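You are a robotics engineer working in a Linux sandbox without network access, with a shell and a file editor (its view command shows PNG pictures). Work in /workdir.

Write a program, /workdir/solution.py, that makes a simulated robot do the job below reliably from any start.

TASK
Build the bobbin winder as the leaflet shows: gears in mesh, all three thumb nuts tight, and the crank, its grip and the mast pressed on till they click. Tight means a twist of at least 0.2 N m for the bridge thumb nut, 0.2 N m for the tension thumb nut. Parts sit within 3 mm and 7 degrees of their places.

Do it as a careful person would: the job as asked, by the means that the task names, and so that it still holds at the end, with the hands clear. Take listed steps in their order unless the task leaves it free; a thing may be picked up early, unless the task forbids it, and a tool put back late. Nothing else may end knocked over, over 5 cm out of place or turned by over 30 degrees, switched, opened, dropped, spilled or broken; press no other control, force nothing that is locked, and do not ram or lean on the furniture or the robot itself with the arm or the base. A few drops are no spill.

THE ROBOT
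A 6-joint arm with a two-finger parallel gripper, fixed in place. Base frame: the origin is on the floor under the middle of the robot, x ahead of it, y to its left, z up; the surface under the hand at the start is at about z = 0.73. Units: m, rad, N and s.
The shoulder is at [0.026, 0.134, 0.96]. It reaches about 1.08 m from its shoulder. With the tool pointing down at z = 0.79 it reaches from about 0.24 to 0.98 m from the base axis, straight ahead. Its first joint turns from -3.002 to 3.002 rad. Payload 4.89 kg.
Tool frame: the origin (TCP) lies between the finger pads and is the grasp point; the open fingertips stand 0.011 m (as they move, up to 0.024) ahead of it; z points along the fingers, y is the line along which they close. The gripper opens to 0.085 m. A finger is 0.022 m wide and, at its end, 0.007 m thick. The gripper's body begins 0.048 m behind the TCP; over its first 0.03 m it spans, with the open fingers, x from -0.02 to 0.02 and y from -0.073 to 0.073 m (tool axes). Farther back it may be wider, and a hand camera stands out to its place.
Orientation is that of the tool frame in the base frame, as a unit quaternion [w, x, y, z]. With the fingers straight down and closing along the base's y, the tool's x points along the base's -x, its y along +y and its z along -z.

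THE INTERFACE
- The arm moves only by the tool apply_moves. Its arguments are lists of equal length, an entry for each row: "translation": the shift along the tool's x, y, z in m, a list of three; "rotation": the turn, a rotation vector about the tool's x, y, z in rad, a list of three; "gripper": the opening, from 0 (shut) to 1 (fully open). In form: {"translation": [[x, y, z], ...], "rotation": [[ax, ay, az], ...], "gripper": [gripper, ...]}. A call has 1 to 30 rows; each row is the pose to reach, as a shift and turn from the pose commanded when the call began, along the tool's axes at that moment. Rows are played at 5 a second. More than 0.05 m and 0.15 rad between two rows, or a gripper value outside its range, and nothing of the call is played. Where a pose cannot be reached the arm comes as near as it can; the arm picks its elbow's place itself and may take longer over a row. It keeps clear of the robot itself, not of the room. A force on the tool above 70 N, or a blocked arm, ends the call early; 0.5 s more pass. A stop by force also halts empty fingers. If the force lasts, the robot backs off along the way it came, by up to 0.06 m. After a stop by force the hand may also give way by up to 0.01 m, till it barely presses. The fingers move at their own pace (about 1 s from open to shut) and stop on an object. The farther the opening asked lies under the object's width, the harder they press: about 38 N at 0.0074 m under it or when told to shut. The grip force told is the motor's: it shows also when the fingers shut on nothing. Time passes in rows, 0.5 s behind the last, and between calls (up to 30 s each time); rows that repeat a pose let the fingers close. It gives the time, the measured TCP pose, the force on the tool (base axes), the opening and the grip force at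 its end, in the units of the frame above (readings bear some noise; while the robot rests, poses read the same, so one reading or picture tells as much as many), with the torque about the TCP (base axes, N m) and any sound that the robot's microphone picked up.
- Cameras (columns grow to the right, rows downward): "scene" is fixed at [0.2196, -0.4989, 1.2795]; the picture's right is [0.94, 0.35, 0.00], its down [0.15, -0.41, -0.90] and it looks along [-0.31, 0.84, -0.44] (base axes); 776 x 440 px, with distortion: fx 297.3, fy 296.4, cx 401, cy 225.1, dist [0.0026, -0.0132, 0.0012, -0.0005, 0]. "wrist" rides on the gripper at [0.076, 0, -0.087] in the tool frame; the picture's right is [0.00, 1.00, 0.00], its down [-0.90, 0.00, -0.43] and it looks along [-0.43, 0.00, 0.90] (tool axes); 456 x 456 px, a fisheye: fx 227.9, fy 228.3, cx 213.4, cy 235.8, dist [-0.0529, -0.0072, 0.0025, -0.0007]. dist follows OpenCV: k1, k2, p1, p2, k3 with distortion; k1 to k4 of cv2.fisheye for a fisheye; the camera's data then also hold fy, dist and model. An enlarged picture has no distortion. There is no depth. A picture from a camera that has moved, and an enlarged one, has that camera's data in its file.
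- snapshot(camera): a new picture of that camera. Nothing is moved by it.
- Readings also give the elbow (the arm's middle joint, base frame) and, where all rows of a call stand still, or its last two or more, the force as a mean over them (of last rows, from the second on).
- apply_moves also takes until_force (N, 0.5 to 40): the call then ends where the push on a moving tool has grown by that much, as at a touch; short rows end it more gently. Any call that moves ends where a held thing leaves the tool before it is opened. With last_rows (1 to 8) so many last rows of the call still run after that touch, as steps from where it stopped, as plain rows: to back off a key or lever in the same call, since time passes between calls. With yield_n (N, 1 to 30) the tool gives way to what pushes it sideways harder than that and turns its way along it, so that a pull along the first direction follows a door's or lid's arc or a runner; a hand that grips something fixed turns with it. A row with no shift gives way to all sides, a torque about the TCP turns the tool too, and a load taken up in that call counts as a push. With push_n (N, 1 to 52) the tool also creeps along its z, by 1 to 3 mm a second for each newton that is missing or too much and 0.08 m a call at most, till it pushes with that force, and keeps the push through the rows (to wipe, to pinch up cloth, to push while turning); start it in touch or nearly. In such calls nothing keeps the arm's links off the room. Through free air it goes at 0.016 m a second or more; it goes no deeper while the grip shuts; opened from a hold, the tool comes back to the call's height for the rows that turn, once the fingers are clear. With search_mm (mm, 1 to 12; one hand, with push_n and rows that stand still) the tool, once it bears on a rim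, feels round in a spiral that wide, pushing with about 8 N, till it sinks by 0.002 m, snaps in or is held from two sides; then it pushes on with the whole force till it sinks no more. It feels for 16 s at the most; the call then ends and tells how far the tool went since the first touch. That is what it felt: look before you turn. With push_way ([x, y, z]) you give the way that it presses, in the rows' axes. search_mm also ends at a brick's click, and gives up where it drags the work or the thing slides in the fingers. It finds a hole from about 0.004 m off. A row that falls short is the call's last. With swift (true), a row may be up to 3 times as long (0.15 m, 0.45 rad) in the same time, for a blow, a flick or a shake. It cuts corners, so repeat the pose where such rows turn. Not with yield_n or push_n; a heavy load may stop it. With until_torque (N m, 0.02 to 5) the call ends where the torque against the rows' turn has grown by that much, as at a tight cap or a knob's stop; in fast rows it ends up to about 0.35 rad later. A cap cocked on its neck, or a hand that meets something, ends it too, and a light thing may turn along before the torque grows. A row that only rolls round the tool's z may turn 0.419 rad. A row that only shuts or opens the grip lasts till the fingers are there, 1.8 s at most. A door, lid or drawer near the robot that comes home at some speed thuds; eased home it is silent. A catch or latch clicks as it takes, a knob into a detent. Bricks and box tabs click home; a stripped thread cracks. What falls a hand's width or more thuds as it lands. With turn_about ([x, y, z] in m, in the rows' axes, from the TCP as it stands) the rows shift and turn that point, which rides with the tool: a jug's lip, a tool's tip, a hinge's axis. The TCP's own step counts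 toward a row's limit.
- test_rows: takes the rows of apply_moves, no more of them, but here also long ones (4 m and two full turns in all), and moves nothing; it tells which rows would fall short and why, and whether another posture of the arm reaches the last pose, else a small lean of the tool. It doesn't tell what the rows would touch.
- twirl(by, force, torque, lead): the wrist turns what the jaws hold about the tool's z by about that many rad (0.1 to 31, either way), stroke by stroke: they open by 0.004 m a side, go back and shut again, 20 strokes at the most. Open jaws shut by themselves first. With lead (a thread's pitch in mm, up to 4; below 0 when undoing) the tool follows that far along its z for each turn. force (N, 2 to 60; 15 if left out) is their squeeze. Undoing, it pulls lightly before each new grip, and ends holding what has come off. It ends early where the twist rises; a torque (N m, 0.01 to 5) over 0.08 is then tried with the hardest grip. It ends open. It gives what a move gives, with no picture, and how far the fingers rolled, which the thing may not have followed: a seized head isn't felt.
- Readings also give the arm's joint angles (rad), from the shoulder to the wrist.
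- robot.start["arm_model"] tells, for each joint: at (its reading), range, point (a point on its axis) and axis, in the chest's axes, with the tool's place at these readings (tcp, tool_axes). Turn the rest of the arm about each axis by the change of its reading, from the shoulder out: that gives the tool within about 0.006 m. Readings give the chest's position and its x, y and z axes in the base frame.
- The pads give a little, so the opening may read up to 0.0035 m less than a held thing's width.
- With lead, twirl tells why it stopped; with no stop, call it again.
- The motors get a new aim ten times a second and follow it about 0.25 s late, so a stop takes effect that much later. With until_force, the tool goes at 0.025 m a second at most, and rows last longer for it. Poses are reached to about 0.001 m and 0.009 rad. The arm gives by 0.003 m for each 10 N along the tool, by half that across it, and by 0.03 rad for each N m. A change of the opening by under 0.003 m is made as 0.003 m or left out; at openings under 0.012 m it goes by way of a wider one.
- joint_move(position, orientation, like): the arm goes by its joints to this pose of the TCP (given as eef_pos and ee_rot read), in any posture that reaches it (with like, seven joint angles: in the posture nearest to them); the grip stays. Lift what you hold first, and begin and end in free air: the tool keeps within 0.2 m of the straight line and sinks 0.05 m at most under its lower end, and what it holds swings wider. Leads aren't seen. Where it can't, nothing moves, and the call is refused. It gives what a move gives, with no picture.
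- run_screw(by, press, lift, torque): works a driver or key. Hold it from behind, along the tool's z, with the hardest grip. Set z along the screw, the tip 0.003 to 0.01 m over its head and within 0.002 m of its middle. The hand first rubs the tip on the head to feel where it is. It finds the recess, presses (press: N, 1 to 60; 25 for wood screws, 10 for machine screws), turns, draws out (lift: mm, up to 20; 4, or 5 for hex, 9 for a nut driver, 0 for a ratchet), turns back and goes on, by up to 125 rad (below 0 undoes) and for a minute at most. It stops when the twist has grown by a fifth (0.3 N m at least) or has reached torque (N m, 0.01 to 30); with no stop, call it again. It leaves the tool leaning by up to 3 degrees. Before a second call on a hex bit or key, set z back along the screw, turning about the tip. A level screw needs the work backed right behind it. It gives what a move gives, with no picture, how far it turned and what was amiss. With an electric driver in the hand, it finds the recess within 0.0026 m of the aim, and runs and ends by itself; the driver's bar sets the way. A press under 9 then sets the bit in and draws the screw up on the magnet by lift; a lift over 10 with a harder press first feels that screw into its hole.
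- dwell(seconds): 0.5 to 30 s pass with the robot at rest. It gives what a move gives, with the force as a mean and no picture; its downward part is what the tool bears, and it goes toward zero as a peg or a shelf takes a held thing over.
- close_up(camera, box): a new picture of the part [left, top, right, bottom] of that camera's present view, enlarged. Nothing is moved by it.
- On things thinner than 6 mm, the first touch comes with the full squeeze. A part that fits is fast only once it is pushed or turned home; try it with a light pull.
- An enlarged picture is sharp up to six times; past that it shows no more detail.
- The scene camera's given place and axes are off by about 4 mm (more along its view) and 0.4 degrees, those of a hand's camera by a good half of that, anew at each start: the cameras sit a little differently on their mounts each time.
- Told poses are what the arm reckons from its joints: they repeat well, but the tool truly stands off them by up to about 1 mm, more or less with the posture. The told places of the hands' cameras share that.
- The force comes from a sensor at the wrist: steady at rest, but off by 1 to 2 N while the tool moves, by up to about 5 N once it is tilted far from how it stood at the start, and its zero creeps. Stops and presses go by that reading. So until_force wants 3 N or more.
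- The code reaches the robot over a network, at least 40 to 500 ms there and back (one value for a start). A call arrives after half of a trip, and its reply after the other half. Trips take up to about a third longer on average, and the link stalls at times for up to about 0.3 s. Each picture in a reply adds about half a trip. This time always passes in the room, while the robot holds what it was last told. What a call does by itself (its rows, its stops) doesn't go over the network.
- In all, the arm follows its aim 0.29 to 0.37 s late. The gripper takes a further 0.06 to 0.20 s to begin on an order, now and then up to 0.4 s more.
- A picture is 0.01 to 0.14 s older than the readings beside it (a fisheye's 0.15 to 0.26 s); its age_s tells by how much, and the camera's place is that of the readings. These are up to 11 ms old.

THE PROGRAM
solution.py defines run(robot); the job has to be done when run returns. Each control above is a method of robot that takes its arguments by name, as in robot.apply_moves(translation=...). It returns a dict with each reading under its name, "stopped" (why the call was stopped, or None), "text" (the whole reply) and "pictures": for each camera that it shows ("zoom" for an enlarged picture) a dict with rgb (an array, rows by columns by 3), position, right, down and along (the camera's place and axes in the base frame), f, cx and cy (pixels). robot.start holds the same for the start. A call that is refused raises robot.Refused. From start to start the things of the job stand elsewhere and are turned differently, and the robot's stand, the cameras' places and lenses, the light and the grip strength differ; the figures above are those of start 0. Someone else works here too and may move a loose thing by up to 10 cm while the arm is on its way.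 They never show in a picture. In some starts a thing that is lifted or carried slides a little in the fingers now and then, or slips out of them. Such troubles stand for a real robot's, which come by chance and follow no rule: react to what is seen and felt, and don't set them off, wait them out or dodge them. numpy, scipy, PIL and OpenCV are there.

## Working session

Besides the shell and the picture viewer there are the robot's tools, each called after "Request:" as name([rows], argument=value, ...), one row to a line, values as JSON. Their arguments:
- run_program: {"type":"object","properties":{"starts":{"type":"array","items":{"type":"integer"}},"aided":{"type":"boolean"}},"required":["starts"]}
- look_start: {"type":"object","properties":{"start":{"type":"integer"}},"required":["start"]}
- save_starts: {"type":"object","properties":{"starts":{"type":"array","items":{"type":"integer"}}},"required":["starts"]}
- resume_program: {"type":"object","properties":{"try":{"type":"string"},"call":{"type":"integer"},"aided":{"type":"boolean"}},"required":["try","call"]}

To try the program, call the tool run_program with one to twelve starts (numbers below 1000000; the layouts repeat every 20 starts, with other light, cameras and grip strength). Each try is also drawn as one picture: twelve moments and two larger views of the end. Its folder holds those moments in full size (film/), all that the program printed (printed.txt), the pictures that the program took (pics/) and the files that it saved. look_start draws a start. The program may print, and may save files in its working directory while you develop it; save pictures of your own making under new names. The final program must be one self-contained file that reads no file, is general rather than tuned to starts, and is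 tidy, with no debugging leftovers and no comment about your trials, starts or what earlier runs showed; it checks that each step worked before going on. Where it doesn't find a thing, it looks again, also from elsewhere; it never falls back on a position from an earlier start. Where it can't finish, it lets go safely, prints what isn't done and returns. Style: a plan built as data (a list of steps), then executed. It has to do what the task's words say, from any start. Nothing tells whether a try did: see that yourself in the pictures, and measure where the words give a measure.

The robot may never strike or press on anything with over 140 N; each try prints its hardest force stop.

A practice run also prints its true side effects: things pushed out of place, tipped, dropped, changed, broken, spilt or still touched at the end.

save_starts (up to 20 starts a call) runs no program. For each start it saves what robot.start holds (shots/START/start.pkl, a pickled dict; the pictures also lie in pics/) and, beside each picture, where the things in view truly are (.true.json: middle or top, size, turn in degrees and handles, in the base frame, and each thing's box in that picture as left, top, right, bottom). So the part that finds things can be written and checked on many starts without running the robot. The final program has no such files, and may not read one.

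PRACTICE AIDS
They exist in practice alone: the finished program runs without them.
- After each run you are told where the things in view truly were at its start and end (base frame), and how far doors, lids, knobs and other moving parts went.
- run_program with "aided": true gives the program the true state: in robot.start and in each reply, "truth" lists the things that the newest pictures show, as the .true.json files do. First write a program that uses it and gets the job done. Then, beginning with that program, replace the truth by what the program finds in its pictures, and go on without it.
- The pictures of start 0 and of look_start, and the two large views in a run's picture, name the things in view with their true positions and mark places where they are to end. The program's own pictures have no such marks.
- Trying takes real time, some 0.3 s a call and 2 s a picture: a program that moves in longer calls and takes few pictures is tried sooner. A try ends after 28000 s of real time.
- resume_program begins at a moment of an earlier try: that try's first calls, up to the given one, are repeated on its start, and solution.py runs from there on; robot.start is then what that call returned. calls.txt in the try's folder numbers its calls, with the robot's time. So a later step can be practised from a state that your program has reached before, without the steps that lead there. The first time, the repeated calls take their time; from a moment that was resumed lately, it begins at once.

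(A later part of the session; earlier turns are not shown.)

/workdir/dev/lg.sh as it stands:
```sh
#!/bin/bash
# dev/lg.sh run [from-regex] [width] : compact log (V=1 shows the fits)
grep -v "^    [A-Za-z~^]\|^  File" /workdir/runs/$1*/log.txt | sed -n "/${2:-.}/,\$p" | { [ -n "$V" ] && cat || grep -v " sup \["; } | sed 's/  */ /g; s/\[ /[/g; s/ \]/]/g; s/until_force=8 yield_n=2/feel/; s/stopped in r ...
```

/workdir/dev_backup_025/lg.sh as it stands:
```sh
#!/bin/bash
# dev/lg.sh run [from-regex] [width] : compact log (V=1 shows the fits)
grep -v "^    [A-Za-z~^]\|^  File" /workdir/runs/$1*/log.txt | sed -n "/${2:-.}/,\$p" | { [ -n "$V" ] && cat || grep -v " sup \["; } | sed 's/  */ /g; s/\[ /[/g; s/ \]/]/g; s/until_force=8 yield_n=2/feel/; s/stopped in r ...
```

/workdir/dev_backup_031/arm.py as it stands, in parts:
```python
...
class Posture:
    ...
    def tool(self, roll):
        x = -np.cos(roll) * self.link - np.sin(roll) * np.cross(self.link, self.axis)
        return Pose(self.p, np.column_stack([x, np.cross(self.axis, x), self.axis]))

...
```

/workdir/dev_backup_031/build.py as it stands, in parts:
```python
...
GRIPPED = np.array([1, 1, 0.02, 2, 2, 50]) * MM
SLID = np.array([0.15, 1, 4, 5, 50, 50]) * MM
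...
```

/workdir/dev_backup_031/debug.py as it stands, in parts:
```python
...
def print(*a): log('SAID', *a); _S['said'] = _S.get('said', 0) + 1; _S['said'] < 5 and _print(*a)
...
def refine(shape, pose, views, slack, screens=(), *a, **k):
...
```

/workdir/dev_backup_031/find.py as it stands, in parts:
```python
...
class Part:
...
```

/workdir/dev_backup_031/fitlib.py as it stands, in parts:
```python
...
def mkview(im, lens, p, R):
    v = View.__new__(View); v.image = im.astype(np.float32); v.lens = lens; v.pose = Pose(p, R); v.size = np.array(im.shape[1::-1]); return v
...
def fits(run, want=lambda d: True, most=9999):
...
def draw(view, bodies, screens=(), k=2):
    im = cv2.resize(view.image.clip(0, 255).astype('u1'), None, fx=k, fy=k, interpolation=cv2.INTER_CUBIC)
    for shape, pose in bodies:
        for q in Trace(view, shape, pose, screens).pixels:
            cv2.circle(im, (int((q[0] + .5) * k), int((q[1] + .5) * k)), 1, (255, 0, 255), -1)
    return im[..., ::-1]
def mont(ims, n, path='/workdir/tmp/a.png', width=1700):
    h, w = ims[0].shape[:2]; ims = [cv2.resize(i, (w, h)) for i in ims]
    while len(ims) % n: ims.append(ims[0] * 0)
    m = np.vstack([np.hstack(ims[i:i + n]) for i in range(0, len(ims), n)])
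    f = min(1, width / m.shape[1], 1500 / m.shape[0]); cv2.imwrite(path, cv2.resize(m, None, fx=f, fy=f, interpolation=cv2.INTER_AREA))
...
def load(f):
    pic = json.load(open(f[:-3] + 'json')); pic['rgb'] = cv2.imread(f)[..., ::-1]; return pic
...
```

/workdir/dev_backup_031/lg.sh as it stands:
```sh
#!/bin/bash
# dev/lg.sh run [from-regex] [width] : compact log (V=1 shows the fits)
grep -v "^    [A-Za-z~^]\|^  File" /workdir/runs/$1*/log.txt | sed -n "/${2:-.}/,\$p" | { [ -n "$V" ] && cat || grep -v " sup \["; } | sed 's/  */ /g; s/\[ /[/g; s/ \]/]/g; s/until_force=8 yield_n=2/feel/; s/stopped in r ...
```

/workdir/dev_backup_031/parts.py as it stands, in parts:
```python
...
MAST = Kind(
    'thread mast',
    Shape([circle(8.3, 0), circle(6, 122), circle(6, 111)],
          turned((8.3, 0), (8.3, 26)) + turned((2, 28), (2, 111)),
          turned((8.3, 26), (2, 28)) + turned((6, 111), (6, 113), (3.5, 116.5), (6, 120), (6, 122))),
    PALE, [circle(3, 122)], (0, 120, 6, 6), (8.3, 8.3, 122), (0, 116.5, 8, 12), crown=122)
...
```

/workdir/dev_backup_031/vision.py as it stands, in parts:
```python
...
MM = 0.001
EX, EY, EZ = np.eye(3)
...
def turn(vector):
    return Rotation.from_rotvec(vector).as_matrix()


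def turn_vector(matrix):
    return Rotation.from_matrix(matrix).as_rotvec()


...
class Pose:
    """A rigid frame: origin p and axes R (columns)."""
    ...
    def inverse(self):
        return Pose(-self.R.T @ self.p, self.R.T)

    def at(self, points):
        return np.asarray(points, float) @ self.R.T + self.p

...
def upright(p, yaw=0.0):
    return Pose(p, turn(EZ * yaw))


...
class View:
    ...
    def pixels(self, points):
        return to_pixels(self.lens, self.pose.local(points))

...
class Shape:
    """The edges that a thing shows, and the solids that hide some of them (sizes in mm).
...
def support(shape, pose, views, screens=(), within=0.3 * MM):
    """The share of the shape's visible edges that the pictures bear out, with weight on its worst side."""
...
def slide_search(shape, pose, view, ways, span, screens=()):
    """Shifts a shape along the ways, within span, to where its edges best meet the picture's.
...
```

```bash
cd /workdir; cat dev/parts.py; dev/lg.sh 031_start76 '== thread cone' 200 | head -40; dev/lg.sh 031_start75 '== thread mast' 200 | head -50
```

```text
# ----------------------------------------------------------------------------- the kit

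BENCH_Z, TRAY_Z, RIM_Z, PLATE_Z = 0.730, 0.737, 0.741, 0.746

BLUE = Colour((195, 240), (0.18, 1), (0.2, 1))
RED = Colour((-40, 14), (0.1, 1), (0.1, 1))
PAPER = Colour(saturation=(0, 0.13), brightness=(0.55, 1))
TRAY_RGB = (94, 120, 163)
PALE = Colour(saturation=(0, 0.22), brightness=(0.18, 1))
STEEL = Colour(saturation=(0, 0.28))
IVORY = Colour(saturation=(0, 0.27), brightness=(0.55, 1))
BLACK = Either(Colour(saturation=(0, 0.2), brightness=(0, 0.52)), Colour((190, 280), (0, 0.42), (0, 0.52)))
GREEN = Colour((105, 146), (0.22, 1))
BRASS = Colour((28, 80), (0.42, 1))
GLARE = Colour(saturation=(0, 0.45), brightness=(0.66, 1))
YELLOW = Colour((40, 64), (0.36, 1), (0.45, 1))
ORANGE = Colour((5, 32), (0.62, 1), (0.4, 1))
BROWN = Colour((4, 34), (0.12, 0.8), (0.1, 0.6))


@dataclass(frozen=True, eq=False)
class Kind:
    """What a part looks like and how it is held; its frame stands in the middle of its foot (mm)."""
    name: str
    shape: Shape
    colour: Colour
    skin: list          # lines on its surface that show the colour
    blot: tuple         # the patch of colour seen from above: x and z of its middle, half length, half width
    size: tuple         # half length, half width and height
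    hold: tuple         # x and z of the grasp, how far the fingertips pass it, and the width there
    period: float = 0   # the turn after which it looks the same; 0 if it is round
    rests: Shape = None     # what it lies on in its tray
    mark: Shape = None  # a detail that tells apart the turns which its outline leaves open
    repeat: float = 0   # the step between those turns
    crown: float = 0    # the height of the face on which it is pressed home
    headstand: bool = False     # whether it may come to stand on its head, and looks different then
    reversible: bool = False    # whether its two ends are alike
    falls: tuple = ()   # for an oblong part, the turns (about its x, then its y) with which it may lean or lie

    @property
    def outline_period(self):
        return self.repeat or self.period


def thumb_nut(name, colour):
    shape = Shape([circle(13, 4.3), circle(12.7, 14), circle(3.15, 14), circle(2.9, 0), circle(7.8, 0)],
                  turned((7.8, 0), (7.8, 2.7)) + turned((13, 4.3), (13, 13.5)),
                  turned((7.8, 2.7), (13, 4.3)) + turned((12.7, 13), (12.7, 14)))
    return Kind(name, shape, colour, [circle(8, 14), circle(13, 9), circle(5.5, 0)], (0, 14, 13, 13), (13, 13, 14),
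                (0, 10, 4, 26), headstand=True)


REST = 8
PEG = Shape(drums=turned((7, -REST), (7, 0)))
SQUARE = Shape(rectangle(-5.25, 5.25, 5.25, 49, 0.7), drums=turned((9.2, 28), (9.2, 40)),
               blocks=[((-5.25, -5.25, 38), (5.25, 5.25, 49))], rounding=0.4)
LARGE_GEAR = Kind(
    'large gear',
    Shape(teeth(36, 10) + [circle(10.3, 10), circle(9.2, 40)], turned((10.3, 10), (10.3, 27), (9.2, 28.5), (9.2, 40)),
          turned((38, 0), (38, 10)) + turned((6.5, 40), (6.5, 50))),
    IVORY, [circle(25, 10)], (0, 10, 36, 36), (38, 38, 50), (0, 20, 7, 20.6), np.pi / 2,
    mark=SQUARE, repeat=np.pi / 18)
MIDDLE_GEAR = Kind(
    'middle gear',
    Shape(teeth(18, 10) + [circle(6.6, 22), circle(3.2, 22), circle(3.2, 0)], turned((7.5, 10), (7.5, 20.7)),
          turned((20, 0), (20, 10)) + turned((7.5, 20.7), (6.6, 22))),
    GREEN, [circle(12, 10), circle(5, 22), circle(12, 0), circle(7.5, 16)], (0, 10, 17, 17), (20, 20, 22), (0, 16.5, 4, 15), np.pi / 9,
    headstand=True)
SPINDLE_GEAR = Kind(
    'spindle gear',
    Shape(teeth(12, 10) + [circle(5.7, 21.5), circle(1.9, 37)],
          turned((7, 10), (7, 17)) + turned((2.7, 21.5), (2.7, 36)),
          turned((14, 0), (14, 10)) + turned((7, 17), (5.7, 19), (5.7, 21.5))),
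    BRASS, [circle(8.3, 10), circle(7, 14), circle(7, 0)], (0, 10, 11, 11), (14, 14, 37), (0, 14.5, 3, 14), np.pi / 6)
SPACER = Kind(
    'spacer', Shape([circle(7.4, 14), circle(4.1, 14), circle(8, 0.5)], drums=turned((8, 0), (8, 13.5), (7.6, 14))),
    PALE, [circle(5.5, 14)], (0, 14, 8, 8), (8, 8, 14), (0, 9, 5, 16), reversible=True)
BRIDGE_HOLES = ((-87, 3.5), (-53, 8), (-23, 8), (31, 11.1), (87, 3.5))
BRIDGE = Kind(
    'bridge',
    Shape(rectangle(-99, 99, 17, 6, 4) + [circle(r, 6, (x, 0)) for x, r in BRIDGE_HOLES],
          blocks=[((-99, -17, 0), (99, 17, 6))]),
    PALE, rectangle(-95, 95, 14, 6, 6), (0, 6, 99, 17), (99, 17, 6), (0, 3, 4, 34), 2 * np.pi,
    rests=Shape(blocks=[((x - 6, -13, -REST), (x + 6, 13, 0)) for x in (-67, 67)]),
    mark=Shape([circle(r, 6, (x, 0)) for x, r in BRIDGE_HOLES[1:4]]), repeat=np.pi,
    falls=(*product([0], (-0.2, -0.1, 0.1, 0.2)), (-0.5, 0), (0.5, 0)))
BLACK_NUT = thumb_nut('black thumb nut', BLACK)
BRASS_NUT = thumb_nut('brass thumb nut', Either(BRASS, GLARE))
THROW = 37.3
CRANK_PIN = [circle(2.3, 27.2, (THROW, 0), 40)], turned((3.45, 14), (3.45, 26), centre=(THROW, 0))
CRANK = Kind(
    'crank', Shape(CRANK_PIN[0] + rectangle(-5.6, 5.6, 5.6, 0), CRANK_PIN[1],
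                   blocks=[((-11.5, -11.9, 0), (47.4, 11.9, 14))], rounding=1.2),
    BLACK, rectangle(-8, 28, 7, 14, 3) + rectangle(-11.5, 47.4, 11.9, 7, 8) + rectangle(10, 40, 7, 0, 6),
    (17.95, 14, 29.5, 12), (29.5, 12, 27), (4, 9, 5, 24), 2 * np.pi,
    mark=Shape(*CRANK_PIN), repeat=np.pi, crown=14,
    falls=(*product((-2.3, -1.57, -1.1, -0.6, 0.6, 1.1, 1.57, 2.3), [0]), (np.pi, -0.26), (0, 0.3), (0, -0.3)))
GRIP = Kind(
    'crank grip',
    Shape([circle(9, 0), circle(7, 27.7, count=24), circle(3.7, 0)],
          turned((9, 0), (11, 16), (10.3, 23.7), (7, 27.7))),
    BROWN, [circle(9.7, 6), circle(11, 16), circle(8.6, 25.7), circle(4, 27.7)],
    (0, 16, 11, 11), (11, 11, 28), (0, 17, 6, 22), crown=28)
FELT = Kind(
    'felt', Shape([circle(13, 0.6), circle(12.9, 3.8), circle(3.5, 4, count=12)], drums=turned((13, 0), (13, 4))),
    GREEN, [circle(8, 4)], (0, 4, 13, 13), (13, 13, 4), (0, 2.5, 3, 26), rests=PEG, reversible=True)
DISC = Kind(
    'tension disc',
    Shape([circle(14, 3.6), circle(3.5, 2, count=12)], drums=turned((14, 0), (14, 2))),
    STEEL, [circle(9, 3)], (0, 4, 14, 14), (14, 14, 4), (0, 2.5, 3, 28), rests=PEG)
SPRING = Kind(
    'spring', Shape([circle(6.8, 14.3), circle(5.7, 15), circle(3.5, 15), circle(6.8, 1), circle(3.5, 0)],
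                    turned((6.7, 0), (6.7, 14.3))),
    STEEL, [circle(4.6, 15), circle(6.3, 14.8)], (0, 12, 7, 7), (7, 7, 15), (0, 9, 5, 13.6), reversible=True)
HOLDER = Kind(
    'cone holder',
    Shape([circle(27, 0), circle(27, 4), circle(16, 4), circle(12, 32), circle(4.4, 32)],
          turned((27, 0), (27, 4), (16, 4), (12, 32))),
    YELLOW, [circle(22, 4), circle(8, 32)], (0, 4, 27, 27), (27, 27, 32), (0, 22, 6, 28))
CONE = Kind(
    'thread cone',
    Shape([circle(23.9, 5), circle(17.2, 71.5), circle(11.3, 78), circle(6.4, 78)],
          turned((23, 0), (23.9, 5), (17.2, 71.5), (11.4, 71.5), (11.4, 78))),
    ORANGE, [circle(14.5, 71.5), circle(19.4, 50), circle(21.9, 25)], (0, 45, 21, 21), (24, 24, 78), (0, 58, 8, 39))
BOBBIN = Kind(
    'bobbin', Shape([circle(10.3, 11.5), circle(3.1, 11.5), circle(10.3, 0.5), circle(3.1, 0)], turned((3.7, 1), (3.7, 10.5)),
                    turned((10.3, 0), (10.3, 1)) + turned((10.3, 10.5), (10.3, 11.5))),
    PALE, [circle(7, 11.5), circle(3.7, 4), circle(3.7, 7.5)], (0, 11.5, 10, 10), (10.3, 10.3, 11.5), (0, 6, 4.5, 20.5),
    reversible=True)
MAST = Kind(
    'thread mast',
    Shape([circle(8.3, 0), circle(6, 122), circle(6, 111)],
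          turned((8.3, 0), (8.3, 26)) + turned((2, 28), (2, 111)),
          turned((8.3, 26), (2, 28)) + turned((6, 111), (6, 113), (3.5, 116.5), (6, 120), (6, 122))),
    PALE, [circle(3, 122)], (0, 120, 6, 6), (8.3, 8.3, 122), (0, 116.5, 8, 12), crown=122)

POSTS = {  # x, y, height, radius and the radius of the flat tip
    'right stud': (126, 0, 37, 3, 2), 'large': (70, 0, 26, 3, 1.8), 'middle': (16, 0, 20, 3, 1.8),
    'spindle': (-14, 0, 17, 3, 1.8), 'left stud': (-48, 0, 37, 3, 2), 'mast': (-54, 50, 16, 3.4, 2.3),
    'cone': (-114, 32, 28, 4.1, 2.9), 'tension': (-102, -40, 54, 3, 2)}
POST_BODIES = ([(x, y, radius, 0, radius, height - 0.5) for x, y, height, radius, _ in POSTS.values()]
               + turned((10, 0), (10, 10), centre=POSTS['tension'][:2]))
POST_MARKS = ([circle(tip, height, (x, y), 36) for x, y, height, _, tip in POSTS.values()]
              + [circle(7.7, 0.5, POSTS[name][:2]) for name in ('large', 'middle', 'spindle')])
POST_SET = Shape(POST_MARKS, drums=[(*body[:5], body[5] - 0.8) for body in POST_BODIES])
PLATE = Shape(blocks=[((-152, -68.5, -16), (148.5, 68.5, -0.5))])
BASE = Shape(POST_MARKS, drums=POST_BODIES, blocks=[((-152.2, -68.5, -16), (148.4, 68.5, 0))], rounding=3)
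== thread cone #362 t=1183.3 real 1883
 host [-113.66 31.5 -0.] yaw -102.7 tilt 0.0
 grasp [332.93 849.02 730.] yaw -0.4 tilt 0.3 sc 0.49 cost 2.30 gap 49 pitch 12 roll -2.11 [-12.06 -0. 70.99]
 measured True [332.88 848.88 730.] yaw -0.4 tilt 0.1 sc 0.77
 #371 t 1202.6 z 801.5 gap 38.5 gf 43.2 F [0.1 -0.9 0.7] Tz -0.02 
 held [-12.02 0. 70.6] tilt 11.7 yaw 119.2 sc 0.62
 set down
 #375 until_force=4 t 1214.5 z 808.4 gap 38.5 gf 43.5 F [0.2 0. 1.3] Tz 0.0 STOP: touch 
 #376 t 1216.0 z 808.3 gap 49.0 gf 0.2 F [0.2 -0.2 0.9] Tz -0.01 
 grasp [272.99 700.02 737.] yaw 75.0 tilt 0.0 sc 0.45 cost 0.02 gap 49 pitch 0 roll -0.83 [0. 0. 72.26]
 measured True [272.99 700.18 737.01] yaw 75.0 tilt 0.0 sc 0.66
 #383 t 1230.6 z 809.7 gap 38.2 gf 43.7 F [0.1 -0.5 1.3] Tz -0.01 
 held [-0. -0.03 72.4] tilt 0.2 yaw 119.9 sc 0.60
 held [8.67 -2.55 63.57] tilt 8.8 yaw 118.8 sc 0.16
SAID thread cone: row 1 steps farther than a row can; nothing moved
 set down
 #390 t 1245.3 z 819.6 gap 34.9 gf 44.3 F [2.6 0. 13.6] Tz 0.04 
 #391 until_force=4 t 1246.5 z 818.8 gap 34.9 gf 43.5 F [-0.9 -0.2 1.6] Tz 0.01 STOP: touch 
 #392 t 1248.2 z 819.8 gap 49.3 gf 0.1 F [0. -0.5 0.1] Tz 0.01 
== thread cone #393 t=1250.1 real 1949
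 host [-112.78 31.29 -0.] yaw -102.7 tilt 0.0
 grasp [284.47 404.9 730.] yaw 75.0 tilt 0.1 sc 0.45 cost 0.03 gap 49 pitch 0 roll -0.51 [0. 0. 72.26]
 measured True [284.52 405.07 730.01] yaw 75.0 tilt 0.1 sc 0.69
 #402 t 1266.0 z 803.0 gap 37.4 gf 40.3 F [-0.3 -0.6 1.5] Tz 0.02 
 held [-0.66 0.18 73.16] tilt 0.5 yaw 119.0 sc 0.62
 held [-0.64 0.18 73.16] tilt 0.5 yaw 120.4 sc 0.62
 #408 feel t 1278.9 z 823.1 gap 37.4 gf 40.0 F [0.1 -0.4 1.7] Tz 0.0 STOP: touch 
 left -0.06 side [0.18 0.14]
 #409 t 1280.6 z 823.1 gap 49.3 gf 0.1 F [0.2 -0.4 1.] Tz 0.0 
 height 0.77 yaw -11.5
== bobbin #411 t=1282.5 real 1987
 host [-13.81 -0.29 0.5] yaw -7.0 tilt 0.0
 grasp [184.84 729.88 737.] yaw 2.0 tilt 0.1 sc 0.79 cost 1.12 gap 30 pitch 0 roll -1.74 [0. 0. 26.77]
 measured True [184.92 730.02 737.] yaw 2.0 tilt 0.0 sc 0.90
 #420 t 1302.5 z 763.8 gap 20.5 gf 44.2 F [0.4 -0.6 1.1] Tz 0.01 
 held [0.16 0.02 26.8] tilt 0.1 yaw 147.7 sc 0.82
 held [0.19 0.03 26.8] tilt 0.1 yaw 147.7 sc 0.78
 #426 feel t 1315.7 z 794.8 gap 20.5 gf 43.4 F [-1.3 -1.3 8.2] Tz 0.03 
 left -0.00 side [0.28 -0.49]
 #427 t 1317.7 z 794.8 gap 29.9 gf 0.1 F [0.2 -0.4 0.4] Tz 0.02 
== thread mast #397 t=1184.7 real 2116
 grasp [298.8 673.46 737.] yaw 9.0 tilt 0.1 sc 0.71 cost 0.02 gap 22 pitch 0 roll -1.30 [0. 0. 132.49]
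 measured True [298.81 673.11 737.] yaw 9.0 tilt 0.1 sc 0.63
 #403 t 1196.0 z 868.9 gap 11.5 gf 43.9 F [0.3 0.2 0.9] Tz -0.02 
 held [0.1 0.37 131.95] tilt 0.4 yaw 157.4 sc 0.53
 held [-11.59 -1.06 129.1] tilt 6.0 yaw 159.1 sc 0.28
 #409 feel t 1205.5 z 883.0 gap 11.3 gf 43.5 F [0.1 0.7 1.2] Tz -0.02 STOP: touch 
 #410 push_n=5 t 1212.2 z 881.8 gap 11.3 gf 43.1 F [-0.3 0.5 6.] Tz -0.02 
 #412 push_n=8 t 1219.9 z 881.3 gap 11.5 gf 43.9 F [-1.2 -0.4 7.4] Tz -0.04 
 #414 push_n=20 t 1227.7 z 878.3 gap 11.3 gf 44.1 F [-1.5 -0.8 20.5] Tz -0.06 
 #415 t 1228.7 z 879.1 gap 11.3 gf 44.1 F [-0.1 0.7 4.8] Tz -0.05 
 left 3.49 side [-0.21 0.76]
 #416 t 1230.6 z 879.2 gap 22.1 gf 0.0 F [0.2 0.7 0.7] Tz -0.04 
 height 4.05 yaw 8.6
 #420 t 1235.2 z 904.1 gap 0.0 gf 35.2 F [0.3 -0.1 0.7] Tz -0.03 
 #421 until_force=4 t 1238.2 z 893.0 gap 0.0 gf 35.5 F [0.2 -0.1 1.] Tz -0.02 STOP: touch 
 #422 push_n=50 t 1240.9 z 891.6 gap 0.0 gf 34.4 F [-5.7 -6.3 50.2] Tz -0.02 heard: snap
 #423 t 1242.0 z 891.7 gap 0.0 gf 34.7 F [-0.7 -0.7 9.6] Tz -0.04 
 #425 t 1245.6 z 904.7 gap 31.9 gf 0.1 F [-0.4 0.5 0.7] Tz -0.02 
 height 3.34 yaw 1.7
SAID thread mast: the thread mast is stuck above its place
== thread mast #427 t=1247.4 real 2283
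 height 2.00 yaw 2.0
 height 2.61 yaw -1.3
SAID thread mast: the thread mast is stuck above its place
== thread mast #430 t=1249.5 real 2285
 height 3.30 yaw -2.2
 height 3.49 yaw 2.3
SAID thread mast: the thread mast is stuck above its place
== thread mast #433 t=1251.7 real 2288
 height 5.37 yaw 0.5
 height 4.63 yaw 3.4
SAID thread mast: the thread mast is stuck above its place
== thread mast #436 t=1253.8 real 2290
 height -0.98 yaw 3.4
 height -0.94 yaw 3.4
SAID The bobbin winder is built.
end real 2299
```

```bash
cd /workdir; V=1 dev/lg.sh 031_start76 '== thread cone' 200 | grep -A3 'held \[-0. ' | head; V=1 dev/lg.sh 031_start75 '== thread mast' 200 | grep -B1 -A4 'held \[0.1 '
cat > tmp/m1.py <<'E'
exec(open('/workdir/dev/fitlib.py').read())
import glob
ims=[]
for run,ns in (('031_start76',(311,312,313)),('031_start75',(295,296,297))):
    for n in ns:
        f=glob.glob(f'/workdir/runs/{run}*/o{n:03d}_*.png')[0]; print(f.split('/')[-1]); ims.append(cv2.resize(cv2.imread(f),(560,560)))
mont(ims,3)
E
python3 tmp/m1.py
```

```text
 held [-0. -0.03 72.4] tilt 0.2 yaw 119.9 sc 0.60
 fit_base o294 d [0.38 -0.14 0.] rot [-0. 0. -0.2] sup [0.51] z 746.0
 fit_base o295 d [-0.25 0.06 0.] rot [-0. -0. 0.01] sup [0.62] z 746.0
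 fit o296 d [-0.43 0.19 -0.] rot [0.03 0. -0.04] sup [0.09] z 787.0
 fit o309 d [-0.37 0.08 0.] rot [-0.02 -0.24 1.57] sup [0.53] z 737.0
 held [0.1 0.37 131.95] tilt 0.4 yaw 157.4 sc 0.53
 fit_base o310 d [0.35 0.39 0.] rot [-0. -0. 0.32] sup [0.36] z 746.0
 fit_base o311 d [0.03 0.03 -0.] rot [0. 0. -0.] sup [0.31] z 746.0
 fit o312 d [-0.92 -0.34 0.] rot [0.03 0.01 0.03] sup [0.1] z 770.1
 fit o313 d [-0.05 -0.47 0.07] rot [0.17 0.08 1.82] sup [0.28] z 772.8
o311_thread_cone_fit.png
o312_thread_cone_sight_mounted.png
o313_thread_cone_sight_mounted.png
o295_bobbin_fit.png
o296_bobbin_fit_base.png
o297_bobbin_fit_base.png
```

```bash
cd /workdir; cat > tmp/m1.py <<'E'
exec(open('/workdir/dev/fitlib.py').read())
import glob
ims=[]
for run,ns in (('031_start76',(293,296,297)),('031_start75',(309,312,313))):
    for n in ns:
        f=glob.glob(f'/workdir/runs/{run}*/o{n:03d}_*.png')[0]; print(f.split('/')[-1]); ims.append(cv2.resize(cv2.imread(f),(560,560)))
mont(ims,3)
E
python3 tmp/m1.py
```

```text
o293_thread_cone_fit.png
o296_thread_cone_fit.png
o297_thread_cone_fit.png
o309_thread_mast_fit.png
o312_thread_mast_fit.png
o313_thread_mast_fit.png
```

View /workdir/tmp/a.png

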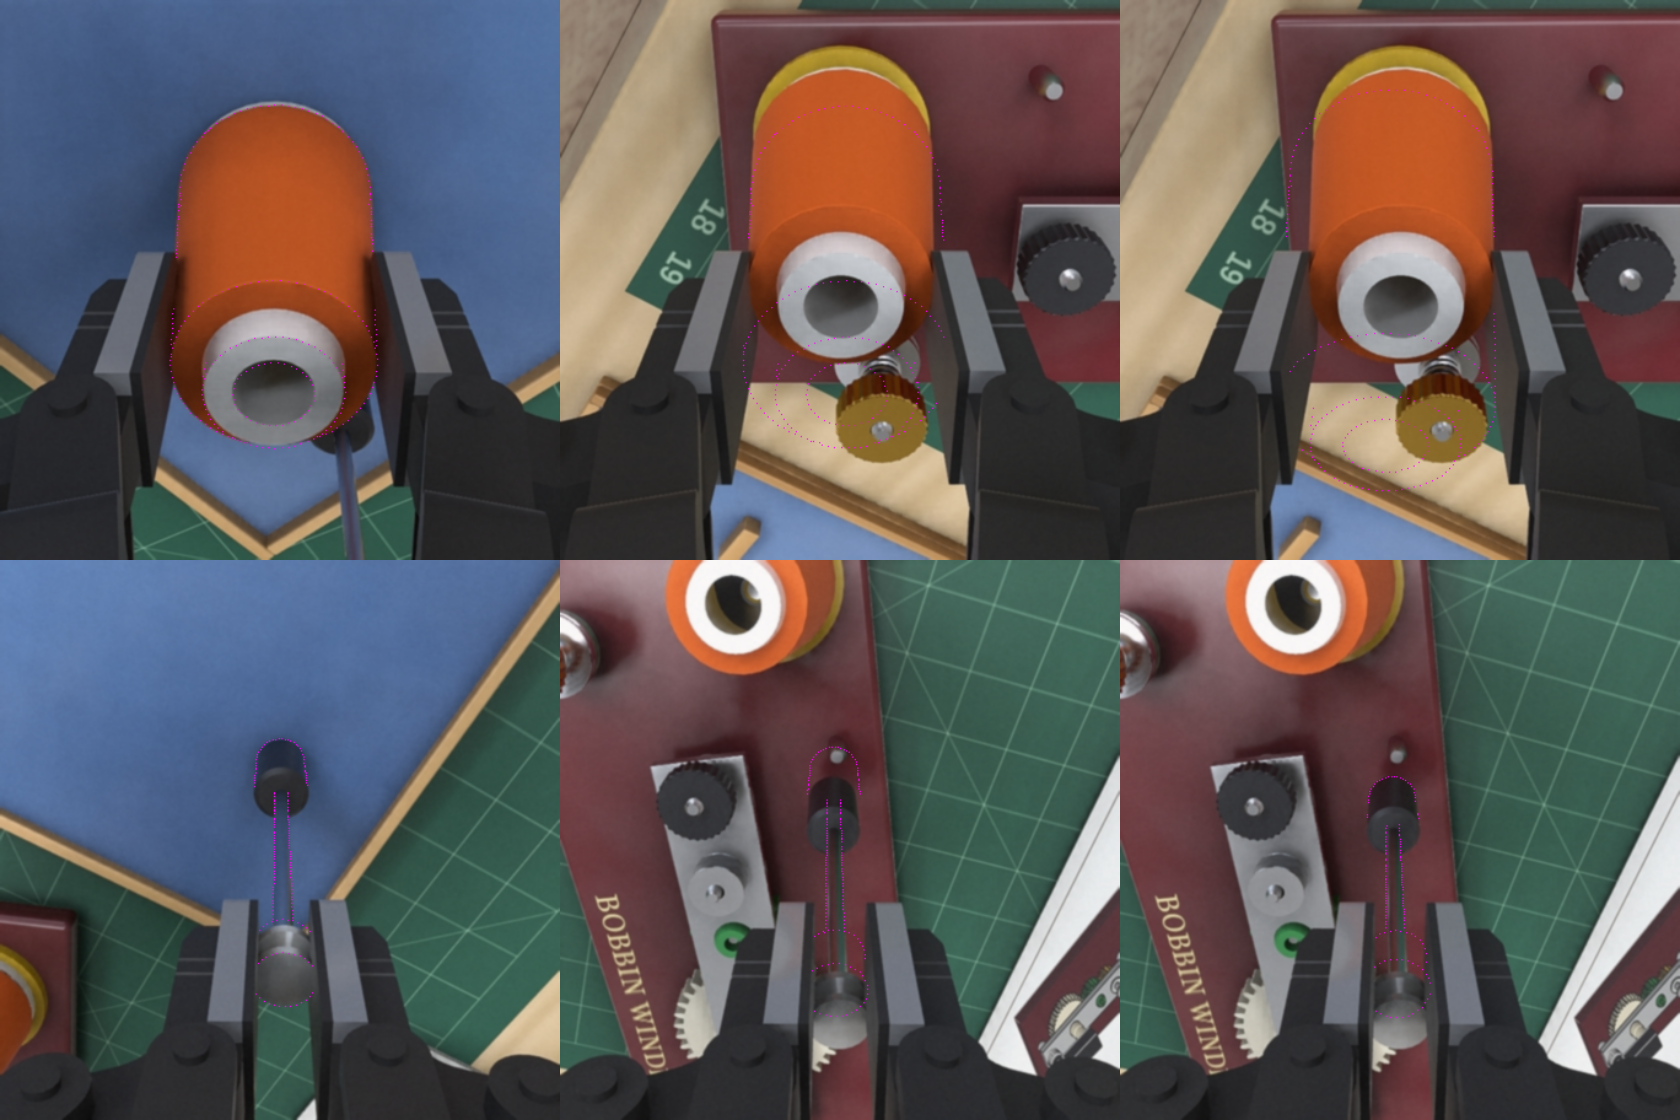

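```bash
cd /workdir; cat > tmp/s1.py <<'E'
exec(open('/workdir/dev/fitlib.py').read())
import glob, os, time
cases=[]
for f in sorted(glob.glob('/workdir/runs/0*/fits.pkl')):
    run=f.split('/')[-2]
    try: ds=fits(run, lambda d: d['who']=='fit')
    except Exception as e: print(run,'ERR',e); continue
    for i,d in enumerate(ds):
        if np.allclose(d['slack'],SLID) and i>=2:
            j=i-2
            while j>0 and np.allclose(ds[j]['slack'],SLID): j-=1
            first=ds[j]; tool=d['screens'][0][1]; hold=first['screens'][0][1].inverse()@first['out']
            sc0=support(first['shape'],first['out'],first['views'],first['screens'])
            v=d['views'][0]
            cases.append(dict(run=run,fn=d['fn'],name=d['name'],tool=(tool.p,tool.R),hold=(hold.p,hold.R),sc0=sc0,view=(v.image.astype('u1'),v.lens,v.pose.p,v.pose.R),blocks=d['screens'][0][0].blocks/MM))
pickle.dump(cases,open('/workdir/tmp/slid.pkl','wb')); print(len(cases)); print([(c['run'],c['name']) for c in cases])
E
timeout 560 python3 tmp/s1.py
```

```text
12
[('020_start3', 'CRANK'), ('023_start29', 'MIDDLE_GEAR'), ('031_start69', 'BOBBIN'), ('031_start71', 'MAST'), ('031_start74', 'SPINDLE_GEAR'), ('031_start74', 'BOBBIN'), ('031_start75', 'BRIDGE'), ('031_start75', 'HOLDER'), ('031_start75', 'BOBBIN'), ('031_start75', 'MAST'), ('031_start76', 'CRANK'), ('031_start76', 'CONE')]
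```

```bash
cd /workdir; cat > tmp/s2.py <<'E'
exec(open('/workdir/dev/fitlib.py').read())
import time
cases=pickle.load(open('/workdir/tmp/slid.pkl','rb')); ims=[]
for c in cases:
    kind=globals()[c['name']]; tool=Pose(*c['tool']); hold=Pose(*c['hold']); view=mkview(*c['view']); screens=[(Shape(blocks=c['blocks']),tool)]
    part=Part(kind,tool@hold); x,y,_=tool.R.T
    turns = np.arange(-2, 3) * min(kind.outline_period / 5, 0.04) if kind.period else [0]
    def fit(ways, span, tips, slack, turns=turns):
        pinch = Pose(part.pose.at(np.array([kind.hold[0], 0, kind.hold[1]]) * MM))
        starts = [pinch @ Pose(R=turn(y * tip)) @ pinch.inverse() @ part.pose @ upright((0, 0, 0), a) for tip in tips for a in turns]
        pose = max((slide_search(kind.shape, start, view, ways, span, screens) for start in starts), key=lambda found: found[0])[1]
        pose = refine(kind.shape, pose, [view], slack, screens, reaches=(0.8, 0.5, 0.4), axes=tool.R)
        return support(kind.shape, pose, [view], screens), pose
    print(c['run'],c['name'],f"sc0 {c['sc0']:.2f}")
    tips=np.arange(-3,4)*0.05; res=[]
    for name,a in (('still',((x,y),0.0007,[0],GRIPPED)),('old',((EZ,y),0.008,tips,SLID)),('z16',((EZ,),0.016,tips,SLID)),('x16',((x,),0.016,tips,np.array([4,1,0.15,5,50,50])*MM)),('xz',((EZ,x),0.016,tips,np.array([2,1,3,5,50,50])*MM))):
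        t=time.time(); s,p=fit(*a); h=tool.inverse()@p; pin=np.array([kind.hold[0],0,kind.hold[1]])*MM
        print(f'   {name:6s} {s:.2f} pinch moved',(h.at(pin)-hold.at(pin))/MM,'foot',(h.p-hold.p)/MM,'rot',np.degrees(turn_vector(h.R@hold.R.T)),f'{time.time()-t:.1f}s'); res.append((s,p))
    ims.append(cv2.resize(draw(view,[(kind.shape,max(res,key=lambda r:r[0])[1])],screens),(500,500)))
mont(ims,4)
E
timeout 560 python3 tmp/s2.py
```

```text
020_start3 CRANK sc0 0.73
   still  0.34 pinch moved [ 0.07 -0.45  0.  ] foot [ 0.07 -0.5   0.  ] rot [-0.    0.01 -0.65] 0.0s
   old    0.79 pinch moved [ 0.09  0.17 -0.02] foot [ 0.44  0.18 -0.19] rot [0.06 2.3  0.34] 0.6s
   z16    0.80 pinch moved [ 0.08  0.17 -0.02] foot [ 0.44  0.18 -0.19] rot [0.06 2.3  0.34] 0.1s
   x16    0.80 pinch moved [ 0.09  0.17 -0.04] foot [ 0.45  0.18 -0.21] rot [0.06 2.32 0.34] 0.1s
   xz     0.79 pinch moved [0.01 0.18 0.12] foot [ 0.34  0.2  -0.04] rot [0.05 2.15 0.34] 1.9s
023_start29 MIDDLE_GEAR sc0 0.75
   still  0.74 pinch moved [-0.08 -0.07  0.  ] foot [-0.08 -0.07  0.  ] rot [ 0.02  0.01 -6.5 ] 0.0s
   old    0.76 pinch moved [-0.16 -0.06  0.15] foot [-0.08 -0.08  0.15] rot [ 0.04  0.3  -6.49] 0.8s
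   z16    0.76 pinch moved [-0.16 -0.06  0.15] foot [-0.08 -0.08  0.15] rot [ 0.03  0.29 -6.49] 0.1s
   x16    0.74 pinch moved [-0.12 -0.06  0.06] foot [-0.11 -0.08  0.06] rot [ 0.04  0.07 -6.49] 0.1s
   xz     0.76 pinch moved [-0.28 -0.07  0.31] foot [-0.23 -0.08  0.31] rot [ 0.05  0.19 -6.49] 2.5s
031_start69 BOBBIN sc0 0.79
   still  0.57 pinch moved [0.01 0.03 0.  ] foot [0.01 0.03 0.  ] rot [-0.    0.01 -0.01] 0.0s
   old    0.59 pinch moved [-0.02  0.03  0.13] foot [0.03 0.03 0.13] rot [-0.01  0.4   0.  ] 0.1s
   z16    0.59 pinch moved [-0.02  0.03  0.13] foot [0.03 0.03 0.13] rot [-0.01  0.4   0.  ] 0.0s
   x16    0.58 pinch moved [ 0.11  0.03 -0.01] foot [ 0.17  0.03 -0.01] rot [-0.01  0.58  0.  ] 0.0s
   xz     0.59 pinch moved [-0.06  0.03  0.15] foot [-0.03  0.03  0.15] rot [-0.01  0.28 -0.  ] 0.3s
031_start71 MAST sc0 0.50
   still  0.40 pinch moved [0.06 0.33 0.  ] foot [0.06 0.09 0.  ] rot [ 0.11 -0.    0.12] 0.0s
   old    0.44 pinch moved [ 1.08  0.2  -3.03] foot [-11.62   0.6   -3.75] rot [-0.14 -6.26 -1.02] 0.2s
   z16    0.40 pinch moved [-0.19  0.35  0.32] foot [-0.02  0.06  0.32] rot [0.14 0.08 0.  ] 0.0s
   x16    0.41 pinch moved [0.05 0.35 0.01] foot [0.06 0.05 0.01] rot [0.15 0.   0.02] 0.0s
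   xz     0.43 pinch moved [ 2.02  0.21 -4.38] foot [-8.58  0.63 -4.88] rot [-0.16 -5.22 -1.  ] 0.6s
031_start74 SPINDLE_GEAR sc0 0.70
   still  0.41 pinch moved [ 1.34 -0.08  0.  ] foot [ 1.34 -0.08  0.  ] rot [ 0.01  0.   -1.51] 0.0s
   old    0.72 pinch moved [ 0.13 -0.05  2.  ] foot [-0.06 -0.03  2.  ] rot [-0.09 -0.72 -1.63] 0.5s
   z16    0.72 pinch moved [ 0.13 -0.06  1.99] foot [-0.05 -0.03  1.98] rot [-0.09 -0.73 -1.61] 0.1s
   x16    0.59 pinch moved [ 1.21 -0.07  0.02] foot [ 0.62 -0.07  0.01] rot [ 0.05 -2.33 -1.45] 0.1s
   xz     0.73 pinch moved [-1.08 -0.07  4.18] foot [-0.83 -0.05  4.18] rot [-0.12  0.98 -1.51] 1.7s
031_start74 BOBBIN sc0 0.80
   still  0.63 pinch moved [ 0.03 -0.01  0.  ] foot [ 0.04 -0.01  0.  ] rot [ 0.    0.03 -0.15] 0.0s
   old    0.65 pinch moved [ 0.12 -0.01  0.08] foot [ 0.27 -0.02  0.08] rot [ 0.02  1.42 -0.05] 0.1s
   z16    0.65 pinch moved [ 0.12 -0.01  0.08] foot [ 0.27 -0.02  0.08] rot [ 0.02  1.41 -0.04] 0.0s
   x16    0.64 pinch moved [ 0.13 -0.01  0.03] foot [ 0.25 -0.01  0.03] rot [ 0.02  1.19 -0.03] 0.0s
   xz     0.65 pinch moved [-0.2  -0.02  0.48] foot [-0.09 -0.02  0.48] rot [ 0.02  1.03 -0.03] 0.3s
031_start75 BRIDGE sc0 0.75
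   still  0.59 pinch moved [-0.02 -0.1   0.04] foot [-0.02 -0.11  0.04] rot [0.08 0.04 0.08] 0.0s
   old    0.59 pinch moved [-0.07 -0.09  0.9 ] foot [-0.08 -0.1   0.9 ] rot [ 0.3  -0.25  0.08] 0.1s
   z16    0.59 pinch moved [-0.07 -0.08  0.89] foot [-0.08 -0.1   0.89] rot [ 0.29 -0.25  0.08] 0.0s
   x16    0.60 pinch moved [-0.06 -0.08  0.64] foot [-0.07 -0.1   0.64] rot [ 0.33 -0.17  0.07] 0.0s
   xz     0.59 pinch moved [-0.08 -0.09  0.91] foot [-0.09 -0.1   0.91] rot [ 0.3  -0.25  0.08] 0.2s
031_start75 HOLDER sc0 0.74
   still  0.43 pinch moved [ 1.13 -0.11  0.  ] foot [ 1.11 -0.11  0.  ] rot [ 0.02 -0.04 -8.15] 0.0s
   old    0.80 pinch moved [ 0.05 -0.04  1.45] foot [0.04 0.   1.45] rot [-0.11 -0.04 -0.01] 0.2s
   z16    0.80 pinch moved [ 0.05 -0.04  1.45] foot [0.04 0.   1.45] rot [-0.11 -0.04 -0.01] 0.0s
   x16    0.49 pinch moved [ 1.08 -0.07  0.05] foot [ 0.94 -0.01  0.05] rot [-0.13 -0.35 -2.48] 0.0s
   xz     0.80 pinch moved [ 0.07 -0.04  1.43] foot [0.05 0.   1.43] rot [-0.11 -0.04 -0.01] 0.6s
031_start75 BOBBIN sc0 0.83
   still  0.43 pinch moved [-1.32  0.06 -0.  ] foot [-1.32  0.06 -0.  ] rot [-0.    0.02  0.  ] 0.0s
   old    0.64 pinch moved [ 0.03  0.   -2.29] foot [ 0.02  0.01 -2.29] rot [-0.01 -0.07 -0.  ] 0.1s
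   z16    0.64 pinch moved [ 0.03  0.01 -2.29] foot [ 0.02  0.01 -2.29] rot [-0.01 -0.06 -0.  ] 0.0s
   x16    0.55 pinch moved [-1.58  0.04 -0.09] foot [-1.69  0.04 -0.09] rot [ 0.02 -1.09  0.02] 0.0s
   xz     0.64 pinch moved [ 0.04  0.   -2.31] foot [ 0.04  0.01 -2.31] rot [-0.01 -0.03 -0.  ] 0.3s
031_start75 MAST sc0 0.53
   still  0.11 pinch moved [-1.46 -0.97 -0.  ] foot [-1.43 -1.03  0.  ] rot [0.03 0.01 0.04] 0.0s
   old    0.22 pinch moved [-2.07 -0.83 -3.39] foot [-17.39  -0.52  -4.5 ] rot [-0.1  -7.57 -0.7 ] 0.2s
   z16    0.28 pinch moved [ -0.01   0.3  -14.85] foot [-17.33  -0.79 -16.25] rot [ 0.34 -8.55  2.45] 0.0s
   x16    0.46 pinch moved [-11.29   0.02   0.12] foot [-23.81  -0.64  -0.63] rot [ 0.23 -6.17  1.65] 0.0s
   xz     0.63 pinch moved [-16.99   0.2    7.62] foot [-26.93  -0.62   7.14] rot [ 0.31 -4.9   1.96] 0.5s
031_start76 CRANK sc0 0.75
   still  0.33 pinch moved [ 0.33 -0.1   0.  ] foot [ 0.33 -0.07  0.  ] rot [0.03 0.01 0.51] 0.0s
   old    0.77 pinch moved [-0.04 -0.04  0.63] foot [ 0.44 -0.02  0.41] rot [-0.03  3.04  0.18] 0.5s
   z16    0.77 pinch moved [-0.03 -0.04  0.63] foot [ 0.44 -0.02  0.41] rot [-0.04  3.04  0.18] 0.1s
   x16    0.77 pinch moved [ 0.24 -0.04  0.11] foot [ 0.79 -0.02 -0.16] rot [-0.01  3.58  0.21] 0.1s
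   xz     0.77 pinch moved [-0.05 -0.04  0.67] foot [ 0.42 -0.02  0.45] rot [-0.04  3.01  0.18] 1.7s
031_start76 CONE sc0 0.60
   still  0.09 pinch moved [ 0.31 -1.24 -0.  ] foot [ 0.31 -1.18 -0.  ] rot [-0.06  0.01  0.1 ] 0.0s
   old    0.16 pinch moved [-0.04 -2.34 -8.16] foot [ 8.68 -2.52 -8.84] rot [ 0.12  8.65 -0.86] 0.1s
   z16    0.26 pinch moved [ 1.45 -0.1  13.41] foot [ 5.81 -0.02 13.24] rot [-0.06  4.31  0.34] 0.0s
   x16    0.16 pinch moved [13.27 -0.07  0.03] foot [ 7.51 -0.07 -0.24] rot [-0.   -5.7  -0.04] 0.0s
   xz     0.61 pinch moved [ 5.1  -0.04 16.28] foot [ 4.96 -0.04 16.28] rot [ 0.   -0.14 -0.  ] 0.4s
```

View /workdir/tmp/a.png

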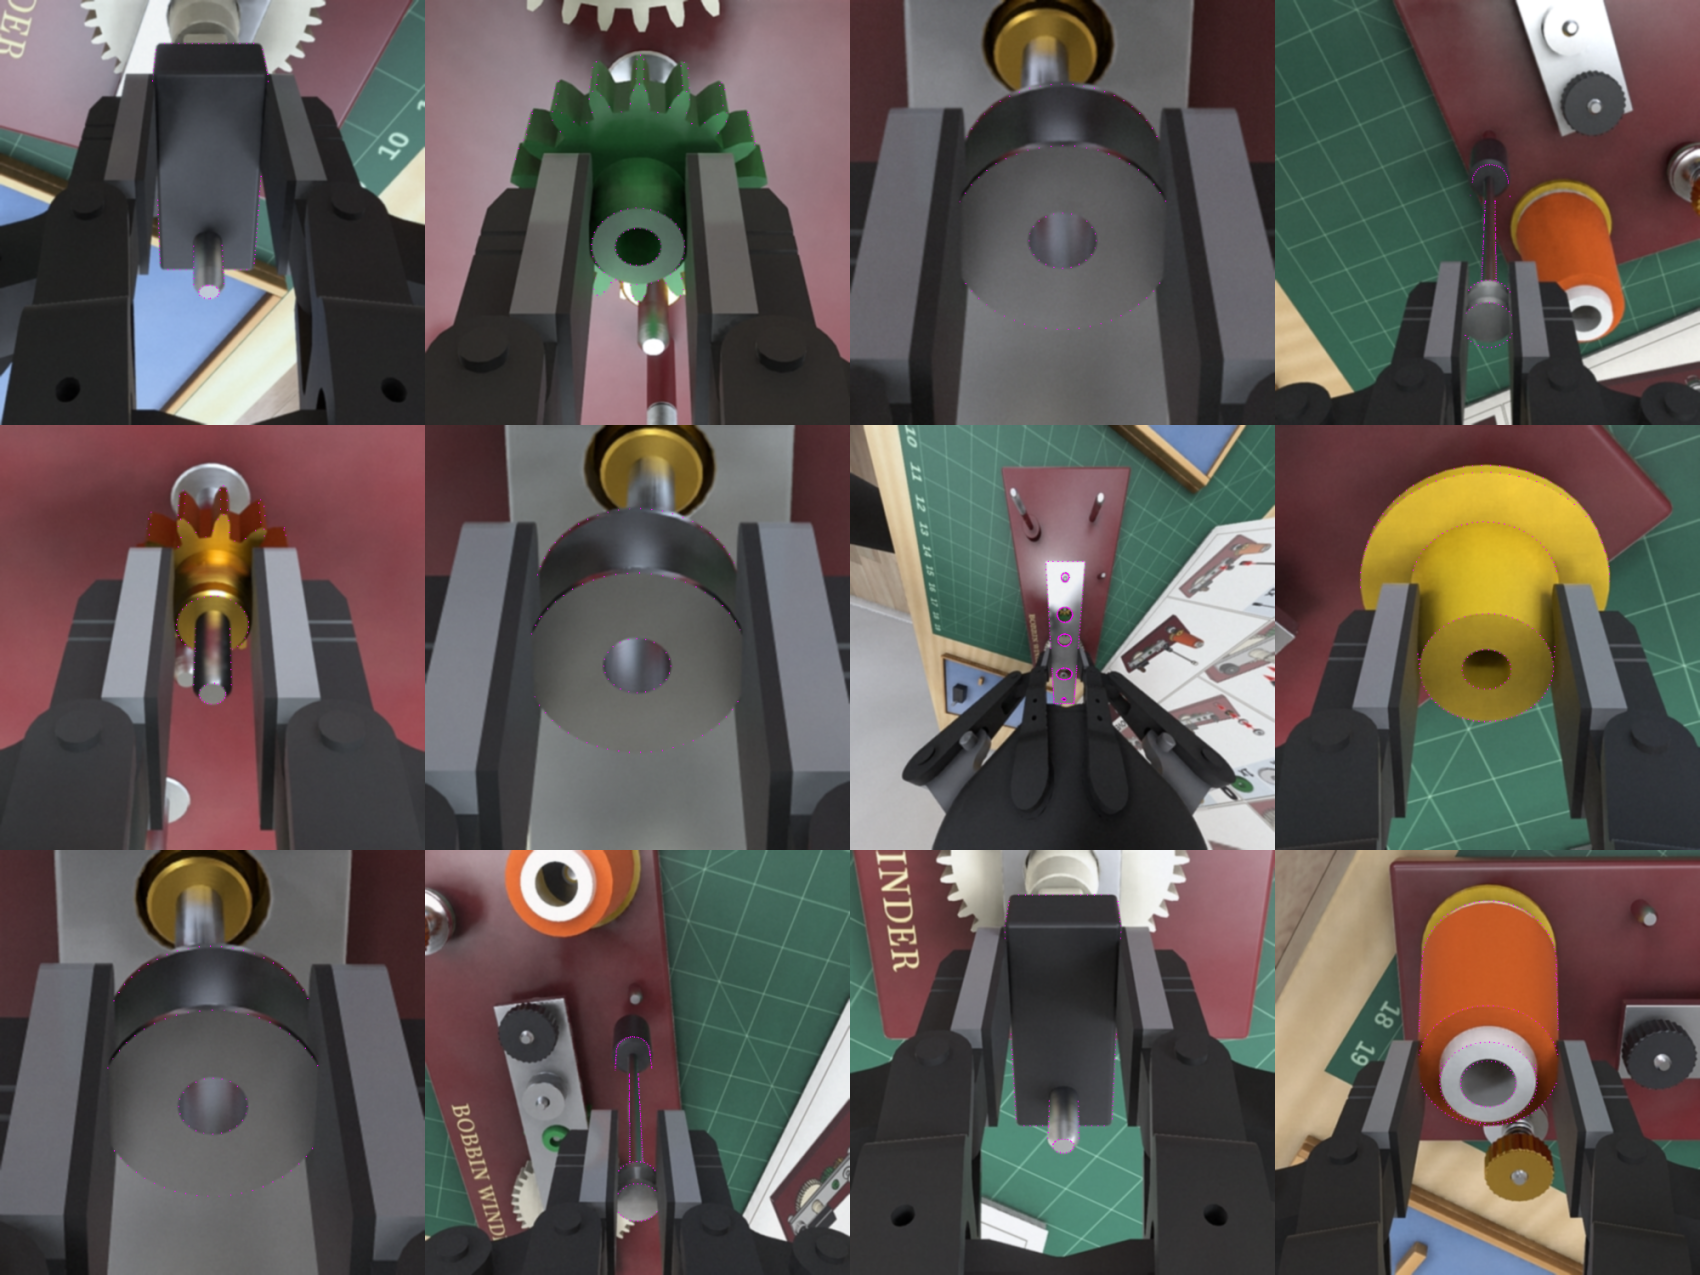

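```bash
cd /workdir; cat > tmp/s3.py <<'E'
exec(open('/workdir/dev/fitlib.py').read())
out=[]
for s in range(68,78):
    for d in fits(f'031_start{s}', lambda d: isinstance(d['shape'],str) and d['shape']=='MAST'):
        out.append(dict(run=s,who=d['who'],fn=d['fn'],slack=d['slack'],out=(d['out'].p,d['out'].R),start=(d['start'].p,d['start'].R),views=[(v.image.astype('u1'),v.lens,v.pose.p,v.pose.R) for v in d['views']],screens=[(next((n for n,g in globals().items() if n.isupper() and (g is sh or getattr(g,'shape',None) is sh)),None) or sh.blocks/MM,p.p,p.R) for sh,p in d['screens']]))
pickle.dump(out,open('/workdir/tmp/mast.pkl','wb')); print(len(out)); 
ims=[]
for d in out:
    if d['who']=='fit' and d['run'] in (68,70,72,73):
        v=mkview(*d['views'][0]); p=Pose(*d['out']); c=v.pixels(p.at([0,0,0.016])); 
        im=draw(v,[(MAST.shape,p)],k=5); x,y=(c*5).astype(int); ims.append(im[max(0,y-250):y+250,max(0,x-250):x+250])
mont(ims[:8],4)
E
timeout 560 python3 tmp/s3.py
```

```text
122
```

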